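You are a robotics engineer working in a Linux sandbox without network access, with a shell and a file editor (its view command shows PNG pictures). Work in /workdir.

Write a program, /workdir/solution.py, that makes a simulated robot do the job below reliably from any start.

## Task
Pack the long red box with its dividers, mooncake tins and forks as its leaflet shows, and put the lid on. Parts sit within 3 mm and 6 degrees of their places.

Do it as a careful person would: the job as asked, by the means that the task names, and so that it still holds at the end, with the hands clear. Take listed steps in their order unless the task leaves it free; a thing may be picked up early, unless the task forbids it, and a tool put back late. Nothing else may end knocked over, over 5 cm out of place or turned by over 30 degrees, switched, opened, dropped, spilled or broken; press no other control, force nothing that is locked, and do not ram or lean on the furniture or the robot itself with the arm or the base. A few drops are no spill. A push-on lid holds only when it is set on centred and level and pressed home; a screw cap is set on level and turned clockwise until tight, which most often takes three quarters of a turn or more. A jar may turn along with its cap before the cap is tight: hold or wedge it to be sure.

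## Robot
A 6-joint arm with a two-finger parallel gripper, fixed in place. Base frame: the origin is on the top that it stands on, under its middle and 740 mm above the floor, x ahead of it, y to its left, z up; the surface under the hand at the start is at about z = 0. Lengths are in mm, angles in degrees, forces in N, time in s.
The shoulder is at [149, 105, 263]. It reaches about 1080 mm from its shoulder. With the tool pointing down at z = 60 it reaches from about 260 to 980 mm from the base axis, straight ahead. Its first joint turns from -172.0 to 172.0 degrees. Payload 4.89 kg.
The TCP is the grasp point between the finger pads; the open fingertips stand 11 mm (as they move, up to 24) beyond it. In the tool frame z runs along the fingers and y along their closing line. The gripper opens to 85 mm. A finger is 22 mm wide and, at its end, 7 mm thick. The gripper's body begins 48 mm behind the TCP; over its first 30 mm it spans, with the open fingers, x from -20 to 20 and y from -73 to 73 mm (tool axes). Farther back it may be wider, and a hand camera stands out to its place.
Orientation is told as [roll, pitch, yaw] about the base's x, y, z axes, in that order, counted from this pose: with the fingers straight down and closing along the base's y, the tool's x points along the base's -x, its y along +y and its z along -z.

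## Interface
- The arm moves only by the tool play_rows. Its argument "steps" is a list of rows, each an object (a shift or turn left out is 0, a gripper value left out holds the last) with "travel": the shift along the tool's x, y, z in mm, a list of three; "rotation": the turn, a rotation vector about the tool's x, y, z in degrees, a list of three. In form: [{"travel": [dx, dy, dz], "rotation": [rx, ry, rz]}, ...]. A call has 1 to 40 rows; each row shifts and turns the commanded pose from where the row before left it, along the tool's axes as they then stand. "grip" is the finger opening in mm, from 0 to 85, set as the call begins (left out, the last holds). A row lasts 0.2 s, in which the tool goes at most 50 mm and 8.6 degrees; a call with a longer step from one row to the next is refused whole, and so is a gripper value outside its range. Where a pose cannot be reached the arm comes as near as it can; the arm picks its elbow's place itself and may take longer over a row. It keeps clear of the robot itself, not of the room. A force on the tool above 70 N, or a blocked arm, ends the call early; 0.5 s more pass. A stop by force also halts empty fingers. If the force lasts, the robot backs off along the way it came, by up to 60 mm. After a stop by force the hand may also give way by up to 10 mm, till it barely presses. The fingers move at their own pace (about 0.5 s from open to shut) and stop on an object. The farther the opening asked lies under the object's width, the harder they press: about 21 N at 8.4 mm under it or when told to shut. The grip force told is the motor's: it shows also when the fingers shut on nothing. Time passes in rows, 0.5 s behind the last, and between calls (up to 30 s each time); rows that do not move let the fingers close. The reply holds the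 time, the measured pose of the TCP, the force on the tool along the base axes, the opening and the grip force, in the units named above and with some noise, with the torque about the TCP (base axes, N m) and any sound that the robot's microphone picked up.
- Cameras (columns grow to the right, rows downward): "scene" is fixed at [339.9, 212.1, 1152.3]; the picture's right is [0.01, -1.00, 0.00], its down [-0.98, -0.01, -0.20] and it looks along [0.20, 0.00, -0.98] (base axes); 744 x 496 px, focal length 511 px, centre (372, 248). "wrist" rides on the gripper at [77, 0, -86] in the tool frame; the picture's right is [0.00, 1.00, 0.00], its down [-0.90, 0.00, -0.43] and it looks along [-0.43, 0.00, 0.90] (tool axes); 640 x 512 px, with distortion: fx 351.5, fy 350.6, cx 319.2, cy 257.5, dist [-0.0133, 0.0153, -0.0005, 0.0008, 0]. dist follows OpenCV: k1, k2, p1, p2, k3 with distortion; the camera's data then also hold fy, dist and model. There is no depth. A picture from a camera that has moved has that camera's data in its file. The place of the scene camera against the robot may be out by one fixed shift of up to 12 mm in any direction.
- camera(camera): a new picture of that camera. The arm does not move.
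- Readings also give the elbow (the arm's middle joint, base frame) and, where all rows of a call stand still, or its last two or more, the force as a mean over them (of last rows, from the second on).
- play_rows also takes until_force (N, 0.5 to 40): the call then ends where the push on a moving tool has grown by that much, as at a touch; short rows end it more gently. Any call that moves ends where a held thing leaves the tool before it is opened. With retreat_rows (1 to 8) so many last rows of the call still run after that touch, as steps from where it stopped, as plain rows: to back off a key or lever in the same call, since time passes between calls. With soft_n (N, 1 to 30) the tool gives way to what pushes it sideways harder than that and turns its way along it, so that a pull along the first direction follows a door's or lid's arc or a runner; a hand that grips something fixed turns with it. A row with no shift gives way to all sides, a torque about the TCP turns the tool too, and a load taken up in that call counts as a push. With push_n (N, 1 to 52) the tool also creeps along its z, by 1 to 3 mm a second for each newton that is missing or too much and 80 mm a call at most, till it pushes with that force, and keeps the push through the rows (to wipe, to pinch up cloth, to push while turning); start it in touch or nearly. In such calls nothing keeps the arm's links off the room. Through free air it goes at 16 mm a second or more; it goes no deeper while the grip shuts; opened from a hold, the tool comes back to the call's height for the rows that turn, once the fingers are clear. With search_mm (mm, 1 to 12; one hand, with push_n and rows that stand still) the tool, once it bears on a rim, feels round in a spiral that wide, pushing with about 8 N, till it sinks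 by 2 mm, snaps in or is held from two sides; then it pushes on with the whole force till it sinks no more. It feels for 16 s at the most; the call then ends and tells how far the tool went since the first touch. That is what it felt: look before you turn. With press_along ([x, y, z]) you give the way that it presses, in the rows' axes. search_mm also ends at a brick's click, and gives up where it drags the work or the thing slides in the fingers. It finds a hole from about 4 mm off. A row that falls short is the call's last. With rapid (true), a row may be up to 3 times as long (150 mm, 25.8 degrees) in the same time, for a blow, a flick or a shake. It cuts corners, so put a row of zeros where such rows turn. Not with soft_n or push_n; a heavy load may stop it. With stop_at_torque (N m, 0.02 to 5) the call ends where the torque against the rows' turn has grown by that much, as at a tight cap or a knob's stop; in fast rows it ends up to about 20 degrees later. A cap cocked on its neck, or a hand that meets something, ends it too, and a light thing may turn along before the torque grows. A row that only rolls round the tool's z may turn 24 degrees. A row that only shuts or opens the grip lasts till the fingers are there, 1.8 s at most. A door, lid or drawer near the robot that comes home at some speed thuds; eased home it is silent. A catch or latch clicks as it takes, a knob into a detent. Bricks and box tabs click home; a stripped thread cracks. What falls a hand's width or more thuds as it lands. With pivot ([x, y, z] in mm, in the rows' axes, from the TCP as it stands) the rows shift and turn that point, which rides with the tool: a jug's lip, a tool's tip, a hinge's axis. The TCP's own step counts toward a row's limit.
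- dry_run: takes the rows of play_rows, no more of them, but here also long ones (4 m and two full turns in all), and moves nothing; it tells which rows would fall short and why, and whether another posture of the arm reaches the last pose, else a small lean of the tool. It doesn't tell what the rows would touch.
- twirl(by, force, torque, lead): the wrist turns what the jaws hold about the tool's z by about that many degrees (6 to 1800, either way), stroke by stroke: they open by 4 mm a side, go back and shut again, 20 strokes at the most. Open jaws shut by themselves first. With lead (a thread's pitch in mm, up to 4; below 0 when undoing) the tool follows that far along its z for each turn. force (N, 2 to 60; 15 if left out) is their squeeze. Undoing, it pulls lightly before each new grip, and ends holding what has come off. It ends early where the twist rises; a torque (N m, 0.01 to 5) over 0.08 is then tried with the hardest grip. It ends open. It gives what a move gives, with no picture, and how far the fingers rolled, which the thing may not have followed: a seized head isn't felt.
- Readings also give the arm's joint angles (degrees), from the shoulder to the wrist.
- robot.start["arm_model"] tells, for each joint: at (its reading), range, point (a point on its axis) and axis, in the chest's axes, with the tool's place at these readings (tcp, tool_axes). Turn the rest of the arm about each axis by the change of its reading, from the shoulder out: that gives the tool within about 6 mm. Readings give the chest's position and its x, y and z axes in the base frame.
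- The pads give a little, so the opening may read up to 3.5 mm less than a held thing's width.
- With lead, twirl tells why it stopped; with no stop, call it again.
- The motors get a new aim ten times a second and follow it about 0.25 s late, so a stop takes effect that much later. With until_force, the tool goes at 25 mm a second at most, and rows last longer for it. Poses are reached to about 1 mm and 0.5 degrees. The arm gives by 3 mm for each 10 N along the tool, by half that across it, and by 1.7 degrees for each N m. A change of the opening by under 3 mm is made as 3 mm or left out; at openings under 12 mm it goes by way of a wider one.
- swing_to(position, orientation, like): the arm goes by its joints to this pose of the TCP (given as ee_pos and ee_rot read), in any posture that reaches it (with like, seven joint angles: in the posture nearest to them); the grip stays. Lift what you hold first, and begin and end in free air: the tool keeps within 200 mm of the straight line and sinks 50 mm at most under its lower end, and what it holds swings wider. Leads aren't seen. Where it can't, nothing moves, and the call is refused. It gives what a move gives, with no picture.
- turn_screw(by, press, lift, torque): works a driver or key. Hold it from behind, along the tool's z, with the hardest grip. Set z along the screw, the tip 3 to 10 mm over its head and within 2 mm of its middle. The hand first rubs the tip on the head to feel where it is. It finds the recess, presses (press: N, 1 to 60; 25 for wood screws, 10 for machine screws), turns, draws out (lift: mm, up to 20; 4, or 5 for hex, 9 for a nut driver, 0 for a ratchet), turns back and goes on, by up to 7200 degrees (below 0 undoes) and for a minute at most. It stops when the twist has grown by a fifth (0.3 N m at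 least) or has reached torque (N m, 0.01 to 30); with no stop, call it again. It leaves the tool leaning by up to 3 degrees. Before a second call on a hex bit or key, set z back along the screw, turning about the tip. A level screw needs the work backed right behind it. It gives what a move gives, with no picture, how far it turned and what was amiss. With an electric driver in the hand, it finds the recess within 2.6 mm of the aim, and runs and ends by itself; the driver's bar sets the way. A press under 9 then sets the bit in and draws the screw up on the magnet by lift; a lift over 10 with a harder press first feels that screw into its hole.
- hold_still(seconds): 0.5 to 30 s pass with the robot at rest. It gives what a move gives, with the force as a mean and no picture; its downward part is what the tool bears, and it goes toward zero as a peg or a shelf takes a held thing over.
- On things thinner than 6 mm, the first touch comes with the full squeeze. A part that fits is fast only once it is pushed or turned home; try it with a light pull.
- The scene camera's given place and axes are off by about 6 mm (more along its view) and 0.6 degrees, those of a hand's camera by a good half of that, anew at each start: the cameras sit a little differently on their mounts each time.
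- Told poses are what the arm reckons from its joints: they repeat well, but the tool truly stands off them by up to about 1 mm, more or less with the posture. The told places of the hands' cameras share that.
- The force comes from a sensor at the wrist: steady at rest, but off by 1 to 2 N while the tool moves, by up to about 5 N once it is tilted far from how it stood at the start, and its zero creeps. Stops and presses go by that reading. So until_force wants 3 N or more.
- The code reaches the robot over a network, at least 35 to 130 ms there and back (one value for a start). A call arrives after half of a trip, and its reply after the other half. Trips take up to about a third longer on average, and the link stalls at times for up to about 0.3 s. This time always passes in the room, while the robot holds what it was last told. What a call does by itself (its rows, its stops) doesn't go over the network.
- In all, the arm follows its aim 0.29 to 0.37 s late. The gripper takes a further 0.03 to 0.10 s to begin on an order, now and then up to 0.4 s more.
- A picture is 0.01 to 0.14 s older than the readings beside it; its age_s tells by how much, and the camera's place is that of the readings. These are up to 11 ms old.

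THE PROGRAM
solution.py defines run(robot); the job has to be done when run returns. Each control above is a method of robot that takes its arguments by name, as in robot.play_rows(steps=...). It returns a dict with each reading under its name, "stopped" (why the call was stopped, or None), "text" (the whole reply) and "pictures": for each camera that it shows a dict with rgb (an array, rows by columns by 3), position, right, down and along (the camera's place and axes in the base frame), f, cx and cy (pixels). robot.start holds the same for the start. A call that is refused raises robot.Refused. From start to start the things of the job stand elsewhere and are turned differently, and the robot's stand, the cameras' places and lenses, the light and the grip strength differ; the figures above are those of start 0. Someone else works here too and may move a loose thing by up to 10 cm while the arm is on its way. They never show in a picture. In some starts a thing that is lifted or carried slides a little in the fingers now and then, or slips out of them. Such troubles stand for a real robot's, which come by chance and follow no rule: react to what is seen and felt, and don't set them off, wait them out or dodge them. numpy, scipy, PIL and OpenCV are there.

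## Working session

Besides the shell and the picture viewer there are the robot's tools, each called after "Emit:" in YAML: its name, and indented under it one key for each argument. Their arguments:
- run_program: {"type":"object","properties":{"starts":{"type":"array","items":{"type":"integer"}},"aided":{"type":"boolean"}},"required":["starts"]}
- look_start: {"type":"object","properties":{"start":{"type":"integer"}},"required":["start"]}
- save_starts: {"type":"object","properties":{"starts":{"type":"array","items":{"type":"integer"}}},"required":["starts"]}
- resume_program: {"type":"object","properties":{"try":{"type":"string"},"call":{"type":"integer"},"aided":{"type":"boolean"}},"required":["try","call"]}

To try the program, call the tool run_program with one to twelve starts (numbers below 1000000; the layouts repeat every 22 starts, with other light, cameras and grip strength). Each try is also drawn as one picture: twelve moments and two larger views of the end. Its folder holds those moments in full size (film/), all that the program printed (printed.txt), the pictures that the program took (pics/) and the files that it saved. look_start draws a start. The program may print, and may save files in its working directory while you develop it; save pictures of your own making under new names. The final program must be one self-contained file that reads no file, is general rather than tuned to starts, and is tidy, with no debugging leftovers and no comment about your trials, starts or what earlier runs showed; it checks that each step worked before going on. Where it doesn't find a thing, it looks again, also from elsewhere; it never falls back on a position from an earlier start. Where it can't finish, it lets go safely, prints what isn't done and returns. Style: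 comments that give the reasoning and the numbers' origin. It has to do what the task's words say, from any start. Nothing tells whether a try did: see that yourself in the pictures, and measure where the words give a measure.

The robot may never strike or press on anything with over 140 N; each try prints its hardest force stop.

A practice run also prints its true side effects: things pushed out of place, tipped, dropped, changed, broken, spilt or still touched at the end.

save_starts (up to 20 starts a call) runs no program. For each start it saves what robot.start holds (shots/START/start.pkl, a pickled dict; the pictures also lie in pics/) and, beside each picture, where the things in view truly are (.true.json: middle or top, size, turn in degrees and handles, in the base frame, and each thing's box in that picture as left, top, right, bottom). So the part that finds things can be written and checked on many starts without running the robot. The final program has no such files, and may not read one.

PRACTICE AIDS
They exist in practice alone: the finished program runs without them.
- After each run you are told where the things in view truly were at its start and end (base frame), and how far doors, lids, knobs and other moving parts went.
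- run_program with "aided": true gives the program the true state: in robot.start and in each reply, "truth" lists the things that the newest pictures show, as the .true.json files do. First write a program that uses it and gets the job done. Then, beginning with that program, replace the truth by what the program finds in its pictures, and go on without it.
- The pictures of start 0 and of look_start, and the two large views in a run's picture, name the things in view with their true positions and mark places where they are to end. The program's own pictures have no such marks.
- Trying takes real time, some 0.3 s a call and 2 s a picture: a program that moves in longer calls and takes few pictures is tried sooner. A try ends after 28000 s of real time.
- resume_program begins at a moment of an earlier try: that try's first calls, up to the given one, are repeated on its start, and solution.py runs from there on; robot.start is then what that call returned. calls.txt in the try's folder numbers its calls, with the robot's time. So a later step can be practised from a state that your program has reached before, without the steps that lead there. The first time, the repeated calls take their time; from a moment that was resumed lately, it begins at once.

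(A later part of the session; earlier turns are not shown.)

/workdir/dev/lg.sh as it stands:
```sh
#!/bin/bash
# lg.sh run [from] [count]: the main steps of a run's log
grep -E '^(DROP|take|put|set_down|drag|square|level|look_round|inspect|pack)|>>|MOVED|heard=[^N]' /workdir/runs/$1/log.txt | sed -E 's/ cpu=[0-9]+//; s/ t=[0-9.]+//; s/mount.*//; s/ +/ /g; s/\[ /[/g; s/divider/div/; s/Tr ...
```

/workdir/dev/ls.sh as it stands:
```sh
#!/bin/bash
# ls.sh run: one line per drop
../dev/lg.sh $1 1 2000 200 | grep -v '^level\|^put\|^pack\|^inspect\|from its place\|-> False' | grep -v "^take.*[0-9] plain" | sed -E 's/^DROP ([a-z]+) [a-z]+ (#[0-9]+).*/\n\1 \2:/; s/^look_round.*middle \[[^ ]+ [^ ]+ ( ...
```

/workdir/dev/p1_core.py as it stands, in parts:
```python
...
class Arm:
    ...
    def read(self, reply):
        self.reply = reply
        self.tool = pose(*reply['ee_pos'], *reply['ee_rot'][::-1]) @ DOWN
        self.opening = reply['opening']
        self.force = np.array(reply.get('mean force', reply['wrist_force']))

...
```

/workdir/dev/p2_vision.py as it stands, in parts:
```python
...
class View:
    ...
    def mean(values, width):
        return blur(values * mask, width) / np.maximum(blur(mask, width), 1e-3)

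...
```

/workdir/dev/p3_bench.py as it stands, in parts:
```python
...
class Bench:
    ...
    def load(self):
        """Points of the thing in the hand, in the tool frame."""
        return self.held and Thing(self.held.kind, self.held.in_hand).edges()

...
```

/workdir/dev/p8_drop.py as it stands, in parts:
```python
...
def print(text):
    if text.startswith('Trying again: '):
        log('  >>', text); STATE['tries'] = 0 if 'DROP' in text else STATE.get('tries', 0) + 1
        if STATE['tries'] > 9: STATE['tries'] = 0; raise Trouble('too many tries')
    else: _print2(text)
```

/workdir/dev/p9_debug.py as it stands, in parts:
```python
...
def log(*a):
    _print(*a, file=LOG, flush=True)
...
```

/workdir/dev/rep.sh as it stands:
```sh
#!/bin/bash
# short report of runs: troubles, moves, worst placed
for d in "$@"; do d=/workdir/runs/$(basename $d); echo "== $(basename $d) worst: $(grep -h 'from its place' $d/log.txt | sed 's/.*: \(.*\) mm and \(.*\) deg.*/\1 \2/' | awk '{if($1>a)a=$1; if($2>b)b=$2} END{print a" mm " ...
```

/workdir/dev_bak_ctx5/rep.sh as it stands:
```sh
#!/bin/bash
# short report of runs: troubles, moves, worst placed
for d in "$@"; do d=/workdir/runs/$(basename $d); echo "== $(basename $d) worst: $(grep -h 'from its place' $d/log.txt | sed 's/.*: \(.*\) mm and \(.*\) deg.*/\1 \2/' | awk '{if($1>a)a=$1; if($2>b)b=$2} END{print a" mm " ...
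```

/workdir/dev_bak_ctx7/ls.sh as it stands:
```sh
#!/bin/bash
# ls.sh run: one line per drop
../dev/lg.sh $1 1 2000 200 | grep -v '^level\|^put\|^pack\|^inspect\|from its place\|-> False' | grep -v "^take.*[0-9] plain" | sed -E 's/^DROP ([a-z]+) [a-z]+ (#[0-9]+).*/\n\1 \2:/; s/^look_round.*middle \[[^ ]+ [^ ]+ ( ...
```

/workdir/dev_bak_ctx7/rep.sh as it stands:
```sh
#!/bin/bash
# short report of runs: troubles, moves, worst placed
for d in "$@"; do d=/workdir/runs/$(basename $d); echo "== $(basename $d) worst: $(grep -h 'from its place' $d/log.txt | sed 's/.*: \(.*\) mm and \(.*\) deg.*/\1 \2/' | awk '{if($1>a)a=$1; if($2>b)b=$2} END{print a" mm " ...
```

Emit:
run_program:
  starts: [34,35,37,38,61,62,63,64]
  aided: true

```text
start 34: the program ran to its end; ended at 830 s after 451 calls; force stops 0; side effects: none; picture: runs/033_start34/film.png
truly, at the start (base frame, mm): long red box middle [413.0, 120.0, 17.0], turned -125.0 degrees; long gold divider middle [319.0, -102.0, 18.0], turned -56.0 degrees; short gold divider middle [248.0, -60.0, 18.0], turned -56.0 degrees; short gold divider middle [333.0, -184.0, 18.0], turned -56.0 degrees; short gold divider middle [304.0, -203.0, 18.0], turned -56.0 degrees; fork carton middle [215.0, -82.0, 28.0], turned -146.0 degrees; red mooncake tin middle [914.0, 217.0, 21.0], turned 103.0 degrees; red mooncake tin middle [744.0, 390.0, 21.0], turned 5.0 degrees; gold mooncake tin middle [661.0, 229.0, 21.0], turned 99.0 degrees; gold mooncake tin middle [1010.0, 100.0, 21.0], turned 36.0 degrees; green mooncake tin middle [603.0, 318.0, 21.0], turned -9.0 degrees; green mooncake tin middle [919.0, 40.0, 21.0], turned 16.0 degrees; blue mooncake tin middle [843.0, 145.0, 21.0], turned 104.0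 degrees; blue mooncake tin middle [727.0, 151.0, 21.0], turned 153.0 degrees; long red lid middle [578.0, -41.0, 32.0], turned -132.0 degrees
truly, at the end (base frame, mm): long red box middle [411.0, 121.0, 17.0], turned -124.0 degrees; long red lid middle [411.0, 122.0, 44.0], turned -124.0 degrees; divider holder middle [284.0, -126.0, 7.0], turned -146.0 degrees; lantern post middle [226.0, -254.0, 53.0], turned -135.0 degrees; gift set leaflet middle [704.0, -218.0, 133.0], turned -134.0 degrees
Trying again: the green tin caught on something
The box is packed and its lid is on.

start 35: the program ran to its end; ended at 963 s after 481 calls; force stops 0; side effects: none; picture: runs/033_start35/film.png
truly, at the start (base frame, mm): long red box middle [476.0, -220.0, 17.0], turned -175.0 degrees; long gold divider middle [250.0, -327.0, 18.0], turned -84.0 degrees; short gold divider middle [207.0, -256.0, 18.0], turned -84.0 degrees; short gold divider middle [223.0, -406.0, 18.0], turned -84.0 degrees; short gold divider middle [188.0, -409.0, 18.0], turned -84.0 degrees; fork carton middle [167.0, -261.0, 28.0], turned -174.0 degrees; red mooncake tin middle [596.0, -79.0, 21.0], turned 71.0 degrees; red mooncake tin middle [680.0, -227.0, 21.0], turned -12.0 degrees; gold mooncake tin middle [826.0, -340.0, 21.0], turned 64.0 degrees; gold mooncake tin middle [1014.0, -374.0, 21.0], turned -55.0 degrees; green mooncake tin middle [679.0, -495.0, 21.0], turned -16.0 degrees; green mooncake tin middle [838.0, -244.0, 21.0], turned -82.0 degrees; blue mooncake tin middle [713.0, -396.0, 21.0], turned -76.0 degrees; blue mooncake tin middle [966.0, -477.0, 21.0], turned 116.0 degrees; long red lid middle [478.0, -451.0, 32.0], turned 179.0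 degrees; gift set leaflet middle [438.0, -646.0, 133.0], turned 180.0 degrees
truly, at the end (base frame, mm): long red box middle [477.0, -219.0, 17.0], turned -175.0 degrees; long red lid middle [477.0, -218.0, 44.0], turned -175.0 degrees; divider holder middle [208.0, -332.0, 7.0], turned -174.0 degrees; lantern post middle [80.0, -270.0, 53.0], turned 180.0 degrees; gift set leaflet middle [438.0, -646.0, 133.0], turned 180.0 degrees
The box is packed and its lid is on.

start 37: the program ran to its end; ended at 915 s after 445 calls; force stops 0; side effects: none; picture: runs/033_start37/film.png
truly, at the start (base frame, mm): long red box middle [478.0, -229.0, 17.0], turned -3.0 degrees; long gold divider middle [240.0, -328.0, 18.0], turned -98.0 degrees; short gold divider middle [216.0, -249.0, 18.0], turned -98.0 degrees; short gold divider middle [194.0, -397.0, 18.0], turned -98.0 degrees; short gold divider middle [160.0, -392.0, 18.0], turned -98.0 degrees; fork carton middle [176.0, -243.0, 28.0], turned 172.0 degrees; red mooncake tin middle [967.0, -408.0, 21.0], turned -56.0 degrees; red mooncake tin middle [632.0, -74.0, 21.0], turned -112.0 degrees; gold mooncake tin middle [725.0, -162.0, 21.0], turned 146.0 degrees; gold mooncake tin middle [1010.0, -311.0, 21.0], turned 145.0 degrees; green mooncake tin middle [679.0, -434.0, 21.0], turned 89.0 degrees; green mooncake tin middle [852.0, -171.0, 21.0], turned 8.0 degrees; blue mooncake tin middle [856.0, -250.0, 21.0], turned -85.0 degrees; blue mooncake tin middle [779.0, -564.0, 21.0], turned 132.0 degrees; long red lid middle [473.0, -411.0, 32.0], turned -177.0 degrees
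truly, at the end (base frame, mm): long red box middle [479.0, -230.0, 17.0], turned -3.0 degrees; long red lid middle [480.0, -231.0, 44.0], turned -3.0 degrees; divider holder middle [198.0, -322.0, 7.0], turned 172.0 degrees; gift set leaflet middle [487.0, -646.0, 133.0], turned 178.0 degrees
The box is packed and its lid is on.

start 38: the program ran to its end; ended at 1049 s after 536 calls; force stops 0; side effects: none; picture: runs/033_start38/film.png
truly, at the start (base frame, mm): long red box middle [179.0, 498.0, 17.0], turned 68.0 degrees; long gold divider middle [329.0, 181.0, 18.0], turned -1.0 degrees; short gold divider middle [253.0, 147.0, 18.0], turned -1.0 degrees; short gold divider middle [403.0, 144.0, 18.0], turned -1.0 degrees; short gold divider middle [403.0, 109.0, 18.0], turned -1.0 degrees; fork carton middle [322.0, 48.0, 19.0], turned 95.0 degrees; red mooncake tin middle [364.0, 753.0, 21.0], turned -120.0 degrees; red mooncake tin middle [109.0, 726.0, 21.0], turned -178.0 degrees; gold mooncake tin middle [255.0, 843.0, 21.0], turned -31.0 degrees; gold mooncake tin middle [702.0, 804.0, 21.0], turned -114.0 degrees; green mooncake tin middle [451.0, 774.0, 21.0], turned 69.0 degrees; green mooncake tin middle [624.0, 779.0, 21.0], turned -84.0 degrees; blue mooncake tin middle [433.0, 623.0, 21.0], turned 130.0 degrees; blue mooncake tin middle [602.0, 631.0, 21.0], turned 154.0 degrees; long red lid middle [418.0, 401.0, 32.0], turned -92.0 degrees
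truly, at the end (base frame, mm): long red box middle [178.0, 499.0, 17.0], turned 68.0 degrees; long red lid middle [178.0, 499.0, 44.0], turned 68.0 degrees; divider holder middle [328.0, 139.0, 7.0], turned -91.0 degrees
Trying again: a move ended early: stopped in row 9: the held thing left the tool; the commanded pose is now th
Trying again: a move ended early: stopped in row 8: the held thing left the tool; the commanded pose is now th
The box is packed and its lid is on.

start 61: the program ran to its end; ended at 768 s after 440 calls; force stops 0; side effects: none; picture: runs/033_start61/film.png
truly, at the start (base frame, mm): long red box middle [475.0, 154.0, 17.0], turned -125.0 degrees; long gold divider middle [377.0, -40.0, 18.0], turned -41.0 degrees; short gold divider middle [298.0, -17.0, 18.0], turned -41.0 degrees; short gold divider middle [411.0, -116.0, 18.0], turned -41.0 degrees; short gold divider middle [388.0, -142.0, 18.0], turned -41.0 degrees; fork carton middle [272.0, -47.0, 28.0], turned -131.0 degrees; red mooncake tin middle [815.0, 526.0, 21.0], turned -155.0 degrees; red mooncake tin middle [759.0, 399.0, 21.0], turned 98.0 degrees; gold mooncake tin middle [705.0, 289.0, 21.0], turned -73.0 degrees; gold mooncake tin middle [864.0, 442.0, 21.0], turned -48.0 degrees; green mooncake tin middle [866.0, 145.0, 21.0], turned -32.0 degrees; green mooncake tin middle [510.0, 399.0, 21.0], turned 74.0 degrees; blue mooncake tin middle [621.0, 535.0, 21.0], turned -12.0 degrees; blue mooncake tin middle [789.0, 198.0, 21.0], turned 119.0 degrees; long red lid middle [625.0, -5.0, 32.0], turned -138.0 degrees
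truly, at the end (base frame, mm): long red box middle [472.0, 156.0, 17.0], turned -125.0 degrees; long red lid middle [471.0, 156.0, 44.0], turned -125.0 degrees; divider holder middle [349.0, -73.0, 7.0], turned -131.0 degrees; gift set leaflet middle [717.0, -208.0, 133.0], turned -135.0 degrees; lantern post middle [212.0, -170.0, 53.0], turned -135.0 degrees
The box is packed and its lid is on.

start 62: the program ran to its end; ended at 1070 s after 524 calls; force stops 0; side effects: none; picture: runs/033_start62/film.png
truly, at the start (base frame, mm): long red box middle [140.0, 404.0, 17.0], turned -14.0 degrees; long gold divider middle [359.0, 145.0, 18.0], turned 10.0 degrees; short gold divider middle [291.0, 98.0, 18.0], turned 10.0 degrees; short gold divider middle [439.0, 124.0, 18.0], turned 10.0 degrees; short gold divider middle [445.0, 90.0, 18.0], turned 10.0 degrees; fork carton middle [189.0, 264.0, 19.0], turned -93.0 degrees; red mooncake tin middle [324.0, 749.0, 21.0], turned 14.0 degrees; red mooncake tin middle [184.0, 622.0, 21.0], turned 27.0 degrees; gold mooncake tin middle [274.0, 840.0, 21.0], turned 144.0 degrees; gold mooncake tin middle [367.0, 598.0, 21.0], turned 159.0 degrees; green mooncake tin middle [493.0, 596.0, 21.0], turned -76.0 degrees; green mooncake tin middle [79.0, 744.0, 21.0], turned 24.0 degrees; blue mooncake tin middle [378.0, 864.0, 21.0], turned 150.0 degrees; blue mooncake tin middle [409.0, 749.0, 21.0], turned 35.0 degrees; long red lid middle [447.0, 375.0, 32.0], turned -90.0 degrees; gift set leaflet middle [658.0, 374.0, 133.0], turned -90.0 degrees
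truly, at the end (base frame, mm): long red box middle [141.0, 407.0, 17.0], turned -15.0 degrees; long red lid middle [141.0, 406.0, 44.0], turned -15.0 degrees; divider holder middle [366.0, 104.0, 7.0], turned -80.0 degrees
Trying again: a move ended early: stopped in row 9: the held thing left the tool; the commanded pose is now th
Trying again: the fingers did not shut on the short divider
The box is packed and its lid is on.

start 63: the program ran to its end; ended at 928 s after 491 calls; force stops 0; side effects: none; picture: runs/033_start63/film.png
truly, at the start (base frame, mm): long red box middle [492.0, -103.0, 17.0], turned 106.0 degrees; long gold divider middle [254.0, -249.0, 18.0], turned -104.0 degrees; short gold divider middle [238.0, -168.0, 18.0], turned -104.0 degrees; short gold divider middle [201.0, -313.0, 18.0], turned -104.0 degrees; short gold divider middle [167.0, -304.0, 18.0], turned -104.0 degrees; fork carton middle [200.0, -158.0, 28.0], turned 166.0 degrees; red mooncake tin middle [697.0, -132.0, 21.0], turned 92.0 degrees; red mooncake tin middle [807.0, -363.0, 21.0], turned 114.0 degrees; gold mooncake tin middle [885.0, -90.0, 21.0], turned -177.0 degrees; gold mooncake tin middle [935.0, -437.0, 21.0], turned -121.0 degrees; green mooncake tin middle [837.0, -502.0, 21.0], turned 175.0 degrees; green mooncake tin middle [720.0, -398.0, 21.0], turned 141.0 degrees; blue mooncake tin middle [905.0, -197.0, 21.0], turned -68.0 degrees; blue mooncake tin middle [902.0, -303.0, 21.0], turned 99.0 degrees; long red lid middle [479.0, -415.0, 32.0], turned 179.0 degrees
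truly, at the end (base frame, mm): long red box middle [554.0, -108.0, 17.0], turned 106.0 degrees; long red lid middle [555.0, -108.0, 44.0], turned 106.0 degrees; divider holder middle [212.0, -238.0, 7.0], turned 166.0 degrees
The box is packed and its lid is on.

start 64: the program ran to its end; ended at 897 s after 465 calls; force stops 0; side effects: none; picture: runs/033_start64/film.png
truly, at the start (base frame, mm): long red box middle [333.0, -168.0, 17.0], turned -42.0 degrees; long gold divider middle [132.0, -363.0, 18.0], turned -91.0 degrees; short gold divider middle [99.0, -288.0, 18.0], turned -91.0 degrees; short gold divider middle [96.0, -438.0, 18.0], turned -91.0 degrees; short gold divider middle [61.0, -437.0, 18.0], turned -91.0 degrees; fork carton middle [59.0, -287.0, 28.0], turned 179.0 degrees; red mooncake tin middle [872.0, -598.0, 21.0], turned 66.0 degrees; red mooncake tin middle [616.0, -498.0, 21.0], turned -26.0 degrees; gold mooncake tin middle [754.0, -109.0, 21.0], turned -6.0 degrees; gold mooncake tin middle [770.0, -511.0, 21.0], turned -173.0 degrees; green mooncake tin middle [701.0, -428.0, 21.0], turned 27.0 degrees; green mooncake tin middle [848.0, -390.0, 21.0], turned 55.0 degrees; blue mooncake tin middle [602.0, -202.0, 21.0], turned -80.0 degrees; blue mooncake tin middle [900.0, -174.0, 21.0], turned -60.0 degrees; long red lid middle [332.0, -444.0, 32.0], turned -179.0 degrees
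truly, at the end (base frame, mm): long red box middle [332.0, -169.0, 17.0], turned -42.0 degrees; long red lid middle [331.0, -169.0, 44.0], turned -42.0 degrees; divider holder middle [90.0, -362.0, 7.0], turned 179.0 degrees; lantern post middle [-20.0, -270.0, 53.0], turned 180.0 degrees; lantern post middle [-20.0, -340.0, 53.0], turned -180.0 degrees
The box is packed and its lid is on.
```

```bash
cd /workdir/dev; python an3.py ../runs/033_*; N=4 ./rep.sh ../runs/033_* | cut -c1-130
```

```text
033_start34 13 max mm 0.7 1.2 0.3 1.2 0.4 1.5 0.6 1.4 1.5 0.7 0.8 1.1 0.9 deg 4
033_start35 13 max mm 0.4 0.8 1.1 1.0 1.4 0.8 0.6 0.9 0.3 1.1 1.3 1.2 1.4 deg 1
033_start37 13 max mm 0.2 0.4 0.2 0.6 1.0 2.0 1.6 0.9 2.0 1.1 0.7 1.0 0.8 deg 2
033_start38 13 max mm 1.0 0.9 1.0 0.8 0.6 1.1 0.9 1.5 1.6 1.8 0.4 1.7 0.5 deg 2
033_start61 13 max mm 0.2 0.2 1.1 1.8 0.4 0.7 0.8 0.7 0.7 0.5 1.5 1.4 1.2 deg 2
033_start62 13 max mm 0.5 1.1 1.5 0.5 0.8 0.5 1.0 2.3 1.3 1.0 0.5 1.2 1.5 deg 1
033_start63 13 max mm 1.1 1.2 0.5 0.1 2.2 2.1 0.8 2.6 2.4 0.9 1.2 0.7 1.0 deg 1
033_start64 13 max mm 0.3 1.1 1.3 1.0 0.3 1.6 1.4 1.6 1.0 2.0 1.3 1.7 0.9 deg 1
tins mean [-0.2 -0.1] sd [0.9 0.9]
== 033_start34 worst: 1.6 mm 3.8 deg, n=32
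33:  MOVED divider holder [ 3.1  7.6  0.   0.   0.  -0.2]
255:  TROUBLE in put: the green tin caught on something
== 033_start35 worst: 10.4 mm 1.4 deg, n=32
49:  MOVED fork carton [-5.3 -0.5  9.   0.   0.   0.4]
== 033_start37 worst: 9.7 mm 1.8 deg, n=29
== 033_start38 worst: 11.1 mm 8.7 deg, n=32
159:  TROUBLE in put: a move ended early: stopped in row 9: the held thing left the tool; the commanded pose is now the 
422:  TROUBLE in put: a move ended early: stopped in row 8: the held thing left the tool; the commanded pose is now the 
== 033_start61 worst: 1.5 mm 2.4 deg, n=30
== 033_start62 worst: 1.6 mm 1.6 deg, n=30
67:  TROUBLE in put: a move ended early: stopped in row 9: the held thing left the tool; the commanded pose is now the m
123:  TROUBLE in take: the fingers did not shut on the short divider
== 033_start63 worst: 2.3 mm 1.6 deg, n=29
36:  MOVED box [-22.4 -57.2   0.    0.    0.    0. ]
44:  MOVED green tin [ 4.1 -7.7  0.   0.   0.   0.1]
== 033_start64 worst: 4.1 mm 3.4 deg, n=31
```

```bash
cd /workdir/runs; for r in 35 37 38 63 64; do echo == $r; grep -h -n -E -B3 -A3 ": ([2-9]\.[2-9]|[3-9]\.[0-9]|[1-9][0-9]\.[0-9]) mm and|mm and ([4-9]|[1-9][0-9])\.[0-9] deg" 033_start$r/log.txt | grep -v camera | sed -E 's/sd=.*//; s/ +/ /g' | cut -c1-130 | head -14; done
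```

```text
== 35
282- >> fork carton: 1.6 mm and 0.1 degrees from its place
283- fit[confirm] box q=1.00 d=[-0. 0. -0. -0. 0. -0.] 
284- fit[is_placed] gold tin q=0.96 d=[-1.7 0.9 -1. -0.1 0.2 0.1] 
285: >> gold tin: 2.3 mm and 0.4 degrees from its place
286-pack #417 t=858.7 cpu=121 gold tin mount [-0.9 -1.6 -1.7 0.3 0. -0.3]
287-locate #417 t=858.7 cpu=121 gold tin at [ 464.6 -251.9 6. ] yaw -174.9
--
306- >> red tin: 1.5 mm and 0.8 degrees from its place
307- fit[confirm] box q=1.00 d=[ 0. 0. -0. -0. -0. 0.] 
308- fit[is_placed] blue tin q=0.96 d=[ 0.2 0.7 -0.7 0. -0.1 -0. ] 
309: >> blue tin: 2.7 mm and 0.1 degrees from its place
310-pack #421 t=863.7 cpu=122 blue tin mount [-0.9 -1.6 -1.7 0.3 0. -0.3]
311-locate #421 t=863.7 cpu=122 blue tin at [ 592.9 -243.4 6. ] yaw -174.9
313- fit[confirm] box q=1.00 d=[-0.2 -0. 0. -0. -0. -0. ] 
== 37
144- fit[confirm] box q=1.00 d=[ 1. 0.1 -0. -0. 0. 0. ] 
145- fit[is_placed] gold tin q=0.96 d=[-1.3 0.1 -1.1 0.3 -0.1 -0.1] 
146: >> gold tin: 2.2 mm and 0.3 degrees from its place
147-pack #205 t=422.4 cpu=86 gold tin mount [ 3.1 -1.8 7.4 -0.2 -0.3 -0. ]
148-locate #205 t=422.4 cpu=86 gold tin at [ 725.5 -163.4 0. ] yaw 146.1
--
291- >> gold tin: 1.9 mm and 0.2 degrees from its place
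292- fit[confirm] box q=0.99 d=[-0. -0. -0. -0. -0. 0.] 
293- fit[is_placed] red tin q=0.98 d=[ 7.3 4.7 -6.3 0.3 -1.2 -0.1] 
294: >> red tin: 9.7 mm and 1.8 degrees from its place
295-pack #410 t=852.1 cpu=158 red tin mount [ 3.1 -1.8 7.4 -0.2 -0.3 -0. ]
296-locate #410 t=852.1 cpu=158 red tin at [ 560.9 -201.1 6. ] yaw -1.1
--
312- >> blue tin: 1.0 mm and 1.0 degrees from its place
== 38
567- >> red tin: 0.8 mm and 0.5 degrees from its place
568- fit[confirm] box q=1.00 d=[-0. -0. 0. -0. 0. 0.] 
569- fit[is_placed] blue tin q=0.80 d=[-0.3 -6.3 -0.5 -8.6 1.1 0.1] 
570: >> blue tin: 3.3 mm and 8.7 degrees from its place
571-pack #501 t=992.6 cpu=144 blue tin mount [ 0.7 -3.9 -0.3 -0.2 -0.1 0.2]
572-locate #501 t=992.6 cpu=144 blue tin at [104.4 407.2 6. ] yaw 67.9
--
576- >> blue tin: 0.9 mm and 0.4 degrees from its place
577- fit[confirm] box q=0.99 d=[ 0. -0. -0. 0. -0. -0.] 
578- fit[is_placed] blue tin q=0.98 d=[ 7.6 -5.6 -5.7 -0.8 -0.7 -0.7] 
579: >> blue tin: 11.1 mm and 1.7 degrees from its place
580-pack #503 t=994.6 cpu=145 blue tin mount [ 0.7 -3.9 -0.3 -0.2 -0.1 0.2]
581-locate #503 t=994.6 cpu=145 blue tin at [240.1 560.3 6. ] yaw 67.0
== 63
248- fit[confirm] box q=1.00 d=[-0.1 1.5 0. -0. 0. 0.1] 
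249- fit[is_placed] green tin q=0.96 d=[ 0.3 -1.7 -0.1 -0.5 -0.2 -0. ] 
250: >> green tin: 2.3 mm and 0.6 degrees from its place
251-take #364 t=698.6 cpu=95 green tin at [ 534.9 -162.4 6. ] yaw 106.0 plain hold [ 0. -0. 51.4] yaw 128 lean 0 tool lean 0
253- fit[confirm] green tin q=0.96 d=[ 0.9 -1.5 -0. -0. -0. -0. ] 
--
303- >> fork carton: 0.4 mm and 0.5 degrees from its place
304- fit[confirm] box q=1.00 d=[-0. 0. -0. 0. 0. -0.] 
305- fit[is_placed] gold tin q=0.96 d=[ 0.6 -0.6 -1.5 -0.1 -0. 0. ] 
306: >> gold tin: 2.2 mm and 0.1 degrees from its place
307-pack #456 t=872.2 cpu=104 gold tin mount [-2.4 -0.5 6.9 0.2 0.5 -0.1]
308-locate #456 t=872.2 cpu=104 gold tin at [ 518. -101. 6.] yaw 106.0
== 64
298- >> gold tin: 0.9 mm and 0.3 degrees from its place
299- fit[confirm] box q=1.00 d=[-0. 0. 0. -0. -0. 0.] 
300- fit[is_placed] gold tin q=0.97 d=[-2.3 -1.9 -2.4 -0.7 -0.4 0.4] 
301: >> gold tin: 4.1 mm and 0.9 degrees from its place
302-pack #426 t=834.3 cpu=124 gold tin mount [-1.9 2.1 0.7 -0.2 0.3 -0. ]
303-locate #426 t=834.3 cpu=124 gold tin at [ 272.7 -159.8 6. ] yaw -42.2
```

```bash
cd /workdir/dev; python - <<'EOF'
import pickle
V=pickle.load(open('/workdir/runs/033_start63/views.pkl','rb'))
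print({k:v for k,v in V[-8]['truth'][1].items()})
EOF
grep -h "from its place" ../runs/033_start63/log.txt | tr -d '>' | sed 's/ from its place//; s/ and.*//' | tr '\n' ';' | cut -c1-900
```

```text
{'name': 'long gold divider', 'centre': [558.0, -123.0, 19.0], 'size': [254.0, 3.0, 26.0], 'yaw': -74.0, 'tilt': 0, 'foot_top_z': [6.0, 32.0]}
   long divider: 0.7 mm;   short divider: 0.8 mm;   short divider: 0.4 mm;   short divider: 1.6 mm;   long divider: 0.1 mm;   short divider: 0.1 mm;   short divider: 0.9 mm;   gold tin: 1.2 mm;   gold tin: 1.4 mm;   red tin: 0.8 mm;   red tin: 1.5 mm;   blue tin: 1.5 mm;   blue tin: 0.5 mm;   green tin: 2.3 mm;   green tin: 1.0 mm;   green tin: 0.4 mm;   fork carton: 0.4 mm;   gold tin: 2.2 mm;   gold tin: 2.0 mm;   gold tin: 1.5 mm;   red tin: 1.4 mm;   red tin: 1.0 mm;   red tin: 1.9 mm;   blue tin: 1.8 mm;   blue tin: 0.4 mm;   blue tin: 0.4 mm;   green tin: 0.9 mm;   green tin: 1.2 mm;   lid: 1.1 mm;
```

```bash
cd /workdir/dev; cat > an4.py <<'EOF'
# per tin: box shift seen at hover, box shift after, tin shift after, final error
import re,sys,numpy as np
np.set_printoptions(precision=1,suppress=True,linewidth=170)
A=[]
for run in sys.argv[1:]:
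    txt=open(f'{run}/log.txt').read(); rows=[]
    for blk in re.split(r'\npack #',txt):
        if ' tin mount' not in blk.split('\n')[0] or '\nput ' not in blk: continue
        b=blk.split('\nput ')[1]
        g=lambda pat:[np.array(x.split(),float) for x in re.findall(pat+r' q=\S+ d=\[(.*?)\]',b)]
        box=g(r'fit\[confirm\] box'); e=re.findall(r'tin: (\S+) mm',b); t=g(r'fit\[is_placed\] \w+ tin')
        if len(box)>=2 and e and t: rows.append([*box[0][:2],*box[1][:2],*t[0][:3],float(e[0])])
    rows=np.array(rows); A+=list(rows)
    print(run.split('/')[-1],'hover',np.abs(rows[:,:2]).max(0),'after',np.abs(rows[:,2:4]).max(0),'z',rows[:,6].mean().round(1),'err',rows[:,7])
A=np.array(A); print('rms',np.sqrt((A**2).mean(0)).round(2))
EOF
python an4.py ../runs/033_*
```

```text
033_start34 hover [1.4 1. ] after [0.6 1.3] z -0.7 err [0.8 0.9 1.1 1.2 0.9 0.8 1.6]
033_start35 hover [1.  0.6] after [0.8 0.3] z -0.6 err [1.3 0.8 0.6 1.5 1.7 0.9 1.  1.  0.6]
033_start37 hover [0.6 0.8] after [1.  0.8] z -0.7 err [2.2 1.6 1.6 0.6 1.3 1.  1.3 0.7]
033_start38 hover [0.8 0.4] after [0.5 0.4] z -0.3 err [0.8 0.8 0.3 0.8 0.4 0.9]
033_start61 hover [0.7 0.7] after [0.7 0.4] z -0.7 err [1.1 1.  1.  1.2 0.5 0.7 1.4 1.4]
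033_start62 hover [0.9 0.8] after [0.6 0.7] z -0.5 err [1.2 1.4 1.1 1.  0.6 1.4 1.  0.5]
033_start63 hover [0.6 0.9] after [0.9 1.2] z -0.4 err [1.2 1.4 0.8 1.5 1.5 0.5 2.3 0.4]
033_start64 hover [0.6 0.4] after [0.7 0.3] z -0.2 err [1.3 0.7 0.7 1.3 1.  1.  1.1 0.7]
rms [0.5 0.4 0.4 0.3 0.4 0.6 0.6 1.1]
```

```bash
cd /workdir/runs; for f in */log.txt; do grep -h "MOVED" $f | sed -E 's/[][]//g' | awk -v f=${f%/log.txt} '{n=NF; d=sqrt($(n-5)^2+$(n-4)^2); if (d>25) print f, $2, $3, int(d), $n}'; done | cut -c1-60 | head -30; ls | wc -l
```

```text
018_start11 gold tin 80 -0.5
020_start18 green tin 96 19.
021_start24 gold tin 80 7.9
021_start26 box 89.4 89 -0.1
021_start28 lid -59.7 70 0.4
021_start29 gold tin 58 3.2
021_start29 red tin 100 -1.4
022_start22 green tin 57 -15.2
022_start34 short divider 111 97.5
022_start38 blue tin 92 29.8
022_start38 blue tin 82 -4.2
023_start6 gold tin 96 -5.
024_start1 green tin 58 3.5
025_start41 box 11.2 88 11.6
025_start41 box 3. 32 -9.4
026_start43 box 53.2 90 -0.1
027_start48 green tin 71 2.8
028_start49 red tin 81 3.2
028_start51 red tin 78 6.6
032_start60 box 20. 63 28.3
033_start63 box -22.4 61 0.
131
```

Emit:
run_program:
  starts: [65,66,67,68,69,70,71,72,73,74]
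  aided: true

```text
start 65: the program ran to its end; ended at 821 s after 446 calls; force stops 0; side effects: none; picture: runs/034_start65/film.png
truly, at the start (base frame, mm): long red box middle [399.0, 188.0, 17.0], turned 121.0 degrees; long gold divider middle [360.0, -99.0, 18.0], turned -51.0 degrees; short gold divider middle [286.0, -62.0, 18.0], turned -51.0 degrees; short gold divider middle [379.0, -179.0, 18.0], turned -51.0 degrees; short gold divider middle [352.0, -201.0, 18.0], turned -51.0 degrees; fork carton middle [387.0, -33.0, 19.0], turned 52.0 degrees; red mooncake tin middle [923.0, 108.0, 21.0], turned 110.0 degrees; red mooncake tin middle [552.0, 490.0, 21.0], turned -93.0 degrees; gold mooncake tin middle [507.0, 315.0, 21.0], turned -38.0 degrees; gold mooncake tin middle [899.0, 197.0, 21.0], turned -39.0 degrees; green mooncake tin middle [827.0, 451.0, 21.0], turned -78.0 degrees; green mooncake tin middle [809.0, 287.0, 21.0], turned -53.0 degrees; blue mooncake tin middle [647.0, 314.0, 21.0], turned -33.0 degrees; blue mooncake tin middle [910.0, 356.0, 21.0], turned 45.0 degrees; long red lid middle [661.0, 27.0, 32.0], turned -128.0 degrees; divider holder middle [327.0, -125.0, 7.0], turned -141.0 degrees
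truly, at the end (base frame, mm): long red box middle [397.0, 188.0, 17.0], turned 121.0 degrees; long red lid middle [398.0, 189.0, 44.0], turned 121.0 degrees; divider holder middle [327.0, -124.0, 7.0], turned -141.0 degrees; lantern post middle [212.0, -170.0, 53.0], turned -135.0 degrees; lantern post middle [262.0, -219.0, 53.0], turned -135.0 degrees
The box is packed and its lid is on.

start 66: the program ran to its end; ended at 816 s after 443 calls; force stops 0; side effects: none; picture: runs/034_start66/film.png
truly, at the start (base frame, mm): long red box middle [455.0, 213.0, 17.0], turned -139.0 degrees; long gold divider middle [324.0, -121.0, 18.0], turned -36.0 degrees; short gold divider middle [243.0, -106.0, 18.0], turned -36.0 degrees; short gold divider middle [365.0, -193.0, 18.0], turned -36.0 degrees; short gold divider middle [345.0, -222.0, 18.0], turned -36.0 degrees; fork carton middle [355.0, -6.0, 19.0], turned -84.0 degrees; red mooncake tin middle [719.0, 235.0, 21.0], turned 99.0 degrees; red mooncake tin middle [758.0, 329.0, 21.0], turned 136.0 degrees; gold mooncake tin middle [555.0, 477.0, 21.0], turned 153.0 degrees; gold mooncake tin middle [742.0, 489.0, 21.0], turned -62.0 degrees; green mooncake tin middle [935.0, 323.0, 21.0], turned 33.0 degrees; green mooncake tin middle [822.0, 285.0, 21.0], turned 153.0 degrees; blue mooncake tin middle [804.0, 170.0, 21.0], turned 85.0 degrees; blue mooncake tin middle [1013.0, 226.0, 21.0], turned 84.0 degrees; long red lid middle [588.0, -30.0, 32.0], turned -142.0 degrees
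truly, at the end (base frame, mm): long red lid middle [454.0, 215.0, 44.0], turned -140.0 degrees; divider holder middle [300.0, -155.0, 7.0], turned -126.0 degrees
The box is packed and its lid is on.

start 67: the program ran to its end; ended at 823 s after 454 calls; force stops 0; side effects: none; picture: runs/034_start67/film.png
truly, at the start (base frame, mm): long red box middle [483.0, 329.0, 17.0], turned -45.0 degrees; long gold divider middle [441.0, -54.0, 18.0], turned -43.0 degrees; short gold divider middle [362.0, -28.0, 18.0], turned -43.0 degrees; short gold divider middle [472.0, -131.0, 18.0], turned -43.0 degrees; short gold divider middle [448.0, -156.0, 18.0], turned -43.0 degrees; fork carton middle [403.0, 126.0, 19.0], turned -146.0 degrees; red mooncake tin middle [789.0, 285.0, 21.0], turned 142.0 degrees; red mooncake tin middle [726.0, 357.0, 21.0], turned -27.0 degrees; gold mooncake tin middle [922.0, 472.0, 21.0], turned 49.0 degrees; gold mooncake tin middle [809.0, 188.0, 21.0], turned 115.0 degrees; green mooncake tin middle [977.0, 131.0, 21.0], turned 136.0 degrees; green mooncake tin middle [1036.0, 283.0, 21.0], turned -74.0 degrees; blue mooncake tin middle [635.0, 448.0, 21.0], turned 77.0 degrees; blue mooncake tin middle [787.0, 450.0, 21.0], turned 30.0 degrees; long red lid middle [669.0, 43.0, 32.0], turned -134.0 degrees
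truly, at the end (base frame, mm): long red box middle [483.0, 329.0, 17.0], turned -45.0 degrees; long red lid middle [482.0, 328.0, 44.0], turned -45.0 degrees
The box is packed and its lid is on.

start 68: the program ran to its end; ended at 848 s after 437 calls; force stops 0; side effects: none; picture: runs/034_start68/film.png
truly, at the start (base frame, mm): long red box middle [383.0, 166.0, 17.0], turned -60.0 degrees; long gold divider middle [392.0, -138.0, 18.0], turned -52.0 degrees; short gold divider middle [318.0, -101.0, 18.0], turned -52.0 degrees; short gold divider middle [411.0, -218.0, 18.0], turned -52.0 degrees; short gold divider middle [384.0, -240.0, 18.0], turned -52.0 degrees; fork carton middle [287.0, -125.0, 28.0], turned -142.0 degrees; red mooncake tin middle [869.0, 313.0, 21.0], turned 84.0 degrees; red mooncake tin middle [763.0, 511.0, 21.0], turned -8.0 degrees; gold mooncake tin middle [843.0, 143.0, 21.0], turned 160.0 degrees; gold mooncake tin middle [746.0, 268.0, 21.0], turned -92.0 degrees; green mooncake tin middle [1016.0, 245.0, 21.0], turned 161.0 degrees; green mooncake tin middle [579.0, 201.0, 21.0], turned -83.0 degrees; blue mooncake tin middle [956.0, 108.0, 21.0], turned -18.0 degrees; blue mooncake tin middle [736.0, 108.0, 21.0], turned 42.0 degrees; long red lid middle [583.0, -15.0, 32.0], turned -136.0 degrees; gift set leaflet middle [810.0, -141.0, 133.0], turned -136.0 degrees
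truly, at the end (base frame, mm): long red box middle [382.0, 167.0, 17.0], turned -60.0 degrees; long red lid middle [381.0, 167.0, 44.0], turned -60.0 degrees; divider holder middle [359.0, -164.0, 7.0], turned -142.0 degrees
The box is packed and its lid is on.

start 69: the program ran to its end; ended at 821 s after 447 calls; force stops 0; side effects: none; picture: runs/034_start69/film.png
truly, at the start (base frame, mm): long red box middle [570.0, 191.0, 17.0], turned -135.0 degrees; long gold divider middle [445.0, -33.0, 18.0], turned -43.0 degrees; short gold divider middle [366.0, -8.0, 18.0], turned -43.0 degrees; short gold divider middle [476.0, -110.0, 18.0], turned -43.0 degrees; short gold divider middle [452.0, -136.0, 18.0], turned -43.0 degrees; fork carton middle [377.0, 182.0, 19.0], turned 135.0 degrees; red mooncake tin middle [552.0, 352.0, 21.0], turned -29.0 degrees; red mooncake tin middle [672.0, 514.0, 21.0], turned 159.0 degrees; gold mooncake tin middle [680.0, 392.0, 21.0], turned -8.0 degrees; gold mooncake tin middle [866.0, 461.0, 21.0], turned -45.0 degrees; green mooncake tin middle [919.0, 563.0, 21.0], turned -102.0 degrees; green mooncake tin middle [899.0, 371.0, 21.0], turned 66.0 degrees; blue mooncake tin middle [791.0, 331.0, 21.0], turned 69.0 degrees; blue mooncake tin middle [1000.0, 307.0, 21.0], turned -56.0 degrees; long red lid middle [689.0, 67.0, 32.0], turned -135.0 degrees; lantern post middle [382.0, -198.0, 53.0], turned -135.0 degrees
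truly, at the end (base frame, mm): long red box middle [571.0, 191.0, 17.0], turned -136.0 degrees; long red lid middle [570.0, 192.0, 44.0], turned -136.0 degrees; divider holder middle [416.0, -64.0, 7.0], turned -133.0 degrees; gift set leaflet middle [862.0, -46.0, 133.0], turned -140.0 degrees; lantern post middle [283.0, -99.0, 53.0], turned -135.0 degrees; lantern post middle [332.0, -148.0, 53.0], turned -135.0 degrees
Trying again: the fingers did not shut on the blue tin
The box is packed and its lid is on.

start 70: the program ran to its end; ended at 1023 s after 507 calls; force stops 0; side effects: none; picture: runs/034_start70/film.png
truly, at the start (base frame, mm): long red box middle [396.0, -155.0, 17.0], turned 7.0 degrees; long gold divider middle [190.0, -375.0, 18.0], turned -87.0 degrees; short gold divider middle [152.0, -302.0, 18.0], turned -87.0 degrees; short gold divider middle [158.0, -452.0, 18.0], turned -87.0 degrees; short gold divider middle [123.0, -453.0, 18.0], turned -87.0 degrees; fork carton middle [45.0, -398.0, 19.0], turned -9.0 degrees; red mooncake tin middle [665.0, -465.0, 21.0], turned -116.0 degrees; red mooncake tin middle [648.0, -237.0, 21.0], turned 2.0 degrees; gold mooncake tin middle [743.0, -71.0, 21.0], turned -147.0 degrees; gold mooncake tin middle [789.0, -369.0, 21.0], turned -41.0 degrees; green mooncake tin middle [514.0, -316.0, 21.0], turned -114.0 degrees; green mooncake tin middle [757.0, -459.0, 21.0], turned 61.0 degrees; blue mooncake tin middle [939.0, -368.0, 21.0], turned -101.0 degrees; blue mooncake tin middle [699.0, -580.0, 21.0], turned -2.0 degrees; long red lid middle [398.0, -449.0, 32.0], turned 177.0 degrees; gift set leaflet middle [349.0, -660.0, 133.0], turned -177.0 degrees
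truly, at the end (base frame, mm): long red box middle [397.0, -153.0, 17.0], turned 7.0 degrees; long red lid middle [397.0, -154.0, 44.0], turned 7.0 degrees; divider holder middle [147.0, -377.0, 7.0], turned -178.0 degrees
Trying again: a move ended early: stopped in row 8: the held thing left the tool; the commanded pose is now th
Trying again: a move ended early: stopped in row 18: the held thing left the tool; the commanded pose is now t
The box is packed and its lid is on.

start 71: the program ran to its end; ended at 993 s after 508 calls; force stops 0; side effects: none; picture: runs/034_start71/film.png
truly, at the start (base frame, mm): long red box middle [150.0, -442.0, 17.0], turned -47.0 degrees; long gold divider middle [255.0, -659.0, 18.0], turned 3.0 degrees; short gold divider middle [182.0, -698.0, 18.0], turned 3.0 degrees; short gold divider middle [331.0, -690.0, 18.0], turned 3.0 degrees; short gold divider middle [333.0, -725.0, 18.0], turned 3.0 degrees; fork carton middle [184.0, -738.0, 28.0], turned -87.0 degrees; red mooncake tin middle [445.0, -169.0, 21.0], turned 79.0 degrees; red mooncake tin middle [368.0, -75.0, 21.0], turned 26.0 degrees; gold mooncake tin middle [243.0, -65.0, 21.0], turned 174.0 degrees; gold mooncake tin middle [359.0, -173.0, 21.0], turned -9.0 degrees; green mooncake tin middle [207.0, 80.0, 21.0], turned -180.0 degrees; green mooncake tin middle [251.0, -195.0, 21.0], turned -63.0 degrees; blue mooncake tin middle [444.0, 108.0, 21.0], turned 123.0 degrees; blue mooncake tin middle [533.0, -97.0, 21.0], turned 110.0 degrees; long red lid middle [431.0, -397.0, 32.0], turned 102.0 degrees; gift set leaflet middle [653.0, -427.0, 133.0], turned -91.0 degrees
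truly, at the end (base frame, mm): long red box middle [146.0, -442.0, 17.0], turned -47.0 degrees; long red lid middle [147.0, -442.0, 44.0], turned -47.0 degrees; divider holder middle [257.0, -701.0, 7.0], turned -87.0 degrees; lantern post middle [270.0, -820.0, 53.0], turned -90.0 degrees; lantern post middle [340.0, -820.0, 53.0], turned -90.0 degrees
Trying again: the long divider caught on something
Trying again: the short divider caught on something
Trying again: the fingers did not shut on the red tin
The box is packed and its lid is on.

start 72: the program ran to its end; ended at 1049 s after 524 calls; force stops 0; side effects: none; picture: runs/034_start72/film.png
truly, at the start (base frame, mm): long red box middle [392.0, -59.0, 17.0], turned -39.0 degrees; long gold divider middle [542.0, -222.0, 18.0], turned 49.0 degrees; short gold divider middle [520.0, -302.0, 18.0], turned 49.0 degrees; short gold divider middle [618.0, -188.0, 18.0], turned 49.0 degrees; short gold divider middle [644.0, -211.0, 18.0], turned 49.0 degrees; fork carton middle [550.0, -328.0, 28.0], turned -41.0 degrees; red mooncake tin middle [266.0, 396.0, 21.0], turned -173.0 degrees; red mooncake tin middle [426.0, 266.0, 21.0], turned -66.0 degrees; gold mooncake tin middle [284.0, 140.0, 21.0], turned -131.0 degrees; gold mooncake tin middle [472.0, 484.0, 21.0], turned 129.0 degrees; green mooncake tin middle [404.0, 382.0, 21.0], turned 95.0 degrees; green mooncake tin middle [350.0, 223.0, 21.0], turned 66.0 degrees; blue mooncake tin middle [111.0, 439.0, 21.0], turned -20.0 degrees; blue mooncake tin middle [-33.0, 217.0, 21.0], turned -156.0 degrees; long red lid middle [541.0, 79.0, 32.0], turned -45.0 degrees; gift set leaflet middle [764.0, 161.0, 133.0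], turned -38.0 degrees
truly, at the end (base frame, mm): long red box middle [393.0, -58.0, 17.0], turned -39.0 degrees; long red lid middle [393.0, -59.0, 44.0], turned -39.0 degrees; divider holder middle [573.0, -249.0, 7.0], turned -41.0 degrees; lantern post middle [700.0, -318.0, 53.0], turned -45.0 degrees; gift set leaflet middle [764.0, 161.0, 133.0], turned -38.0 degrees; lantern post middle [750.0, -269.0, 53.0], turned -45.0 degrees
Trying again: a move ended early: stopped in row 10: the held thing left the tool; the commanded pose is now t
The box is packed and its lid is on.

start 73: the program ran to its end; ended at 951 s after 469 calls; force stops 0; side effects: none; picture: runs/034_start73/film.png
truly, at the start (base frame, mm): long red box middle [167.0, 483.0, 17.0], turned 48.0 degrees; long gold divider middle [307.0, 285.0, 18.0], turned -2.0 degrees; short gold divider middle [230.0, 253.0, 18.0], turned -2.0 degrees; short gold divider middle [380.0, 247.0, 18.0], turned -2.0 degrees; short gold divider middle [379.0, 212.0, 18.0], turned -2.0 degrees; fork carton middle [275.0, 143.0, 19.0], turned -93.0 degrees; red mooncake tin middle [445.0, 922.0, 21.0], turned -156.0 degrees; red mooncake tin middle [384.0, 704.0, 21.0], turned -110.0 degrees; gold mooncake tin middle [268.0, 836.0, 21.0], turned 165.0 degrees; gold mooncake tin middle [94.0, 899.0, 21.0], turned 122.0 degrees; green mooncake tin middle [282.0, 746.0, 21.0], turned -31.0 degrees; green mooncake tin middle [278.0, 960.0, 21.0], turned -85.0 degrees; blue mooncake tin middle [580.0, 722.0, 21.0], turned -95.0 degrees; blue mooncake tin middle [85.0, 695.0, 21.0], turned 17.0 degrees; long red lid middle [436.0, 502.0, 32.0], turned -92.0 degrees; lantern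 post middle [410.0, 80.0, 53.0], turned -90.0 degrees
truly, at the end (base frame, mm): long red box middle [169.0, 483.0, 17.0], turned 48.0 degrees; long red lid middle [169.0, 482.0, 44.0], turned 48.0 degrees; divider holder middle [305.0, 242.0, 7.0], turned -92.0 degrees
The box is packed and its lid is on.

start 74: the program ran to its end; ended at 858 s after 439 calls; force stops 0; side effects: none; picture: runs/034_start74/film.png
truly, at the start (base frame, mm): long red box middle [504.0, -178.0, 17.0], turned 16.0 degrees; long gold divider middle [261.0, -245.0, 18.0], turned -77.0 degrees; short gold divider middle [210.0, -180.0, 18.0], turned -77.0 degrees; short gold divider middle [244.0, -326.0, 18.0], turned -77.0 degrees; short gold divider middle [210.0, -334.0, 18.0], turned -77.0 degrees; fork carton middle [171.0, -189.0, 28.0], turned -167.0 degrees; red mooncake tin middle [968.0, -141.0, 21.0], turned -28.0 degrees; red mooncake tin middle [691.0, -410.0, 21.0], turned -29.0 degrees; gold mooncake tin middle [768.0, -203.0, 21.0], turned 139.0 degrees; gold mooncake tin middle [858.0, -253.0, 21.0], turned -123.0 degrees; green mooncake tin middle [838.0, -471.0, 21.0], turned -41.0 degrees; green mooncake tin middle [1000.0, -322.0, 21.0], turned -14.0 degrees; blue mooncake tin middle [992.0, -449.0, 21.0], turned -79.0 degrees; blue mooncake tin middle [759.0, -313.0, 21.0], turned -4.0 degrees; long red lid middle [484.0, -440.0, 32.0], turned -180.0 degrees
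truly, at the end (base frame, mm): long red box middle [505.0, -180.0, 17.0], turned 16.0 degrees; long red lid middle [505.0, -181.0, 44.0], turned 16.0 degrees; divider holder middle [221.0, -255.0, 7.0], turned -167.0 degrees
The box is packed and its lid is on.
```

```bash
cd /workdir/dev; python an3.py ../runs/034_*; for r in 69 70 71 72; do ./ls.sh 034_start$r 300; done; grep -B12 -A6 "did not shut" ../runs/034_start69/log.txt | grep -v "camera\|>>" | sed -E 's/sd=.*//; s/ +/ /g' | cut -c1-150 | tail -12
```

```text
034_start65 13 max mm 0.2 1.1 0.8 1.1 1.3 1.5 0.8 0.6 1.7 0.8 0.8 1.0 0.5 deg 1
034_start66 13 max mm 0.8 0.7 0.4 1.2 1.2 0.9 0.8 2.3 0.7 1.5 0.8 0.3 0.2 deg 2
034_start67 13 max mm 0.8 1.1 0.4 0.4 0.9 1.4 2.5 0.7 1.2 0.6 0.9 1.4 1.4 deg 1
034_start68 13 max mm 0.1 1.0 0.1 0.3 0.6 0.3 0.4 1.0 1.3 0.9 0.6 0.6 1.8 deg 1
034_start69 13 max mm 0.5 1.9 0.5 1.3 1.3 0.4 0.9 2.3 0.5 1.3 1.3 1.7 1.4 deg 1
034_start70 13 max mm 0.6 0.5 0.9 0.9 0.2 0.3 0.1 1.7 1.6 2.6 0.7 0.6 0.1 deg 2
034_start71 13 max mm 0.3 0.9 0.3 0.5 0.4 0.3 0.6 0.9 0.7 0.6 0.3 1.2 1.1 deg 1
034_start72 13 max mm 0.6 0.8 0.6 0.6 0.7 0.7 0.4 1.3 0.9 0.5 1.7 0.2 0.8 deg 1
034_start73 13 max mm 0.3 0.2 0.3 0.6 1.5 1.3 0.6 0.2 1.6 1.4 0.7 1.1 1.1 deg 1
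034_start74 13 max mm 0.7 0.4 0.6 0.7 0.6 0.9 0.8 0.3 0.6 1.3 0.7 1.7 1.8 deg 1
tins mean [-0.  -0.1] sd [0.8 0.8]
NOSHUT, Mblue, 

Mfork, SLIP, SLIP, z12.3/4, down 0, 

Mdiv, Mgreen, Mblue, CAUGHT, CAUGHT, NOSHUT, Mred, down 0, 

SLIP, z27.6/0, z24./88, #386 round 40, down 90, z23.9/88, #412 round 28, down 0, z21.8/0, 

locate #299 t=562.5 cpu=66 blue tin at [675.2 246.8 6. ] yaw -135.4
 fit[confirm] box q=1.00 d=[-0.2 -0.4 0. -0. 0. -0. ] 
 fit[is_placed] blue tin q=0.95 d=[ 0.2 0.6 -0. 0.3 0.1 -0. ] 
pack #302 t=565.4 cpu=66 blue tin mount [ 0.5 -3.4 -4.8 -0. 0. -0.1]
locate #302 t=565.4 cpu=66 blue tin at [1001. 307.1 0. ] yaw -55.3
take #304 t=569.9 cpu=67 blue tin at [999.8 307.1 0. ] yaw -56.2 plain hold [-4.4 -5.7 53.9] yaw -128 lean 20 tool lean 20
 fit[confirm] blue tin q=0.95 d=[ 0.2 -0.2 0. 0. 0. -0. ] 
 TROUBLE in take: the fingers did not shut on the blue tin
recover #313 t=584.2 cpu=67 open 41.1 at [992.5 308.1 53.4]
locate #315 t=588.4 cpu=67 blue tin at [999.7 306.9 0. ] yaw -56.2
 MOVED blue tin [-39. -34.7 -0. -0. -0. 0.4]
take #318 t=591.9 cpu=68 blue tin at [949.2 320. 0. ] yaw -55.9 plain hold [-4. -1.7 53.2] yaw -158 lean 12 tool lean 12
```

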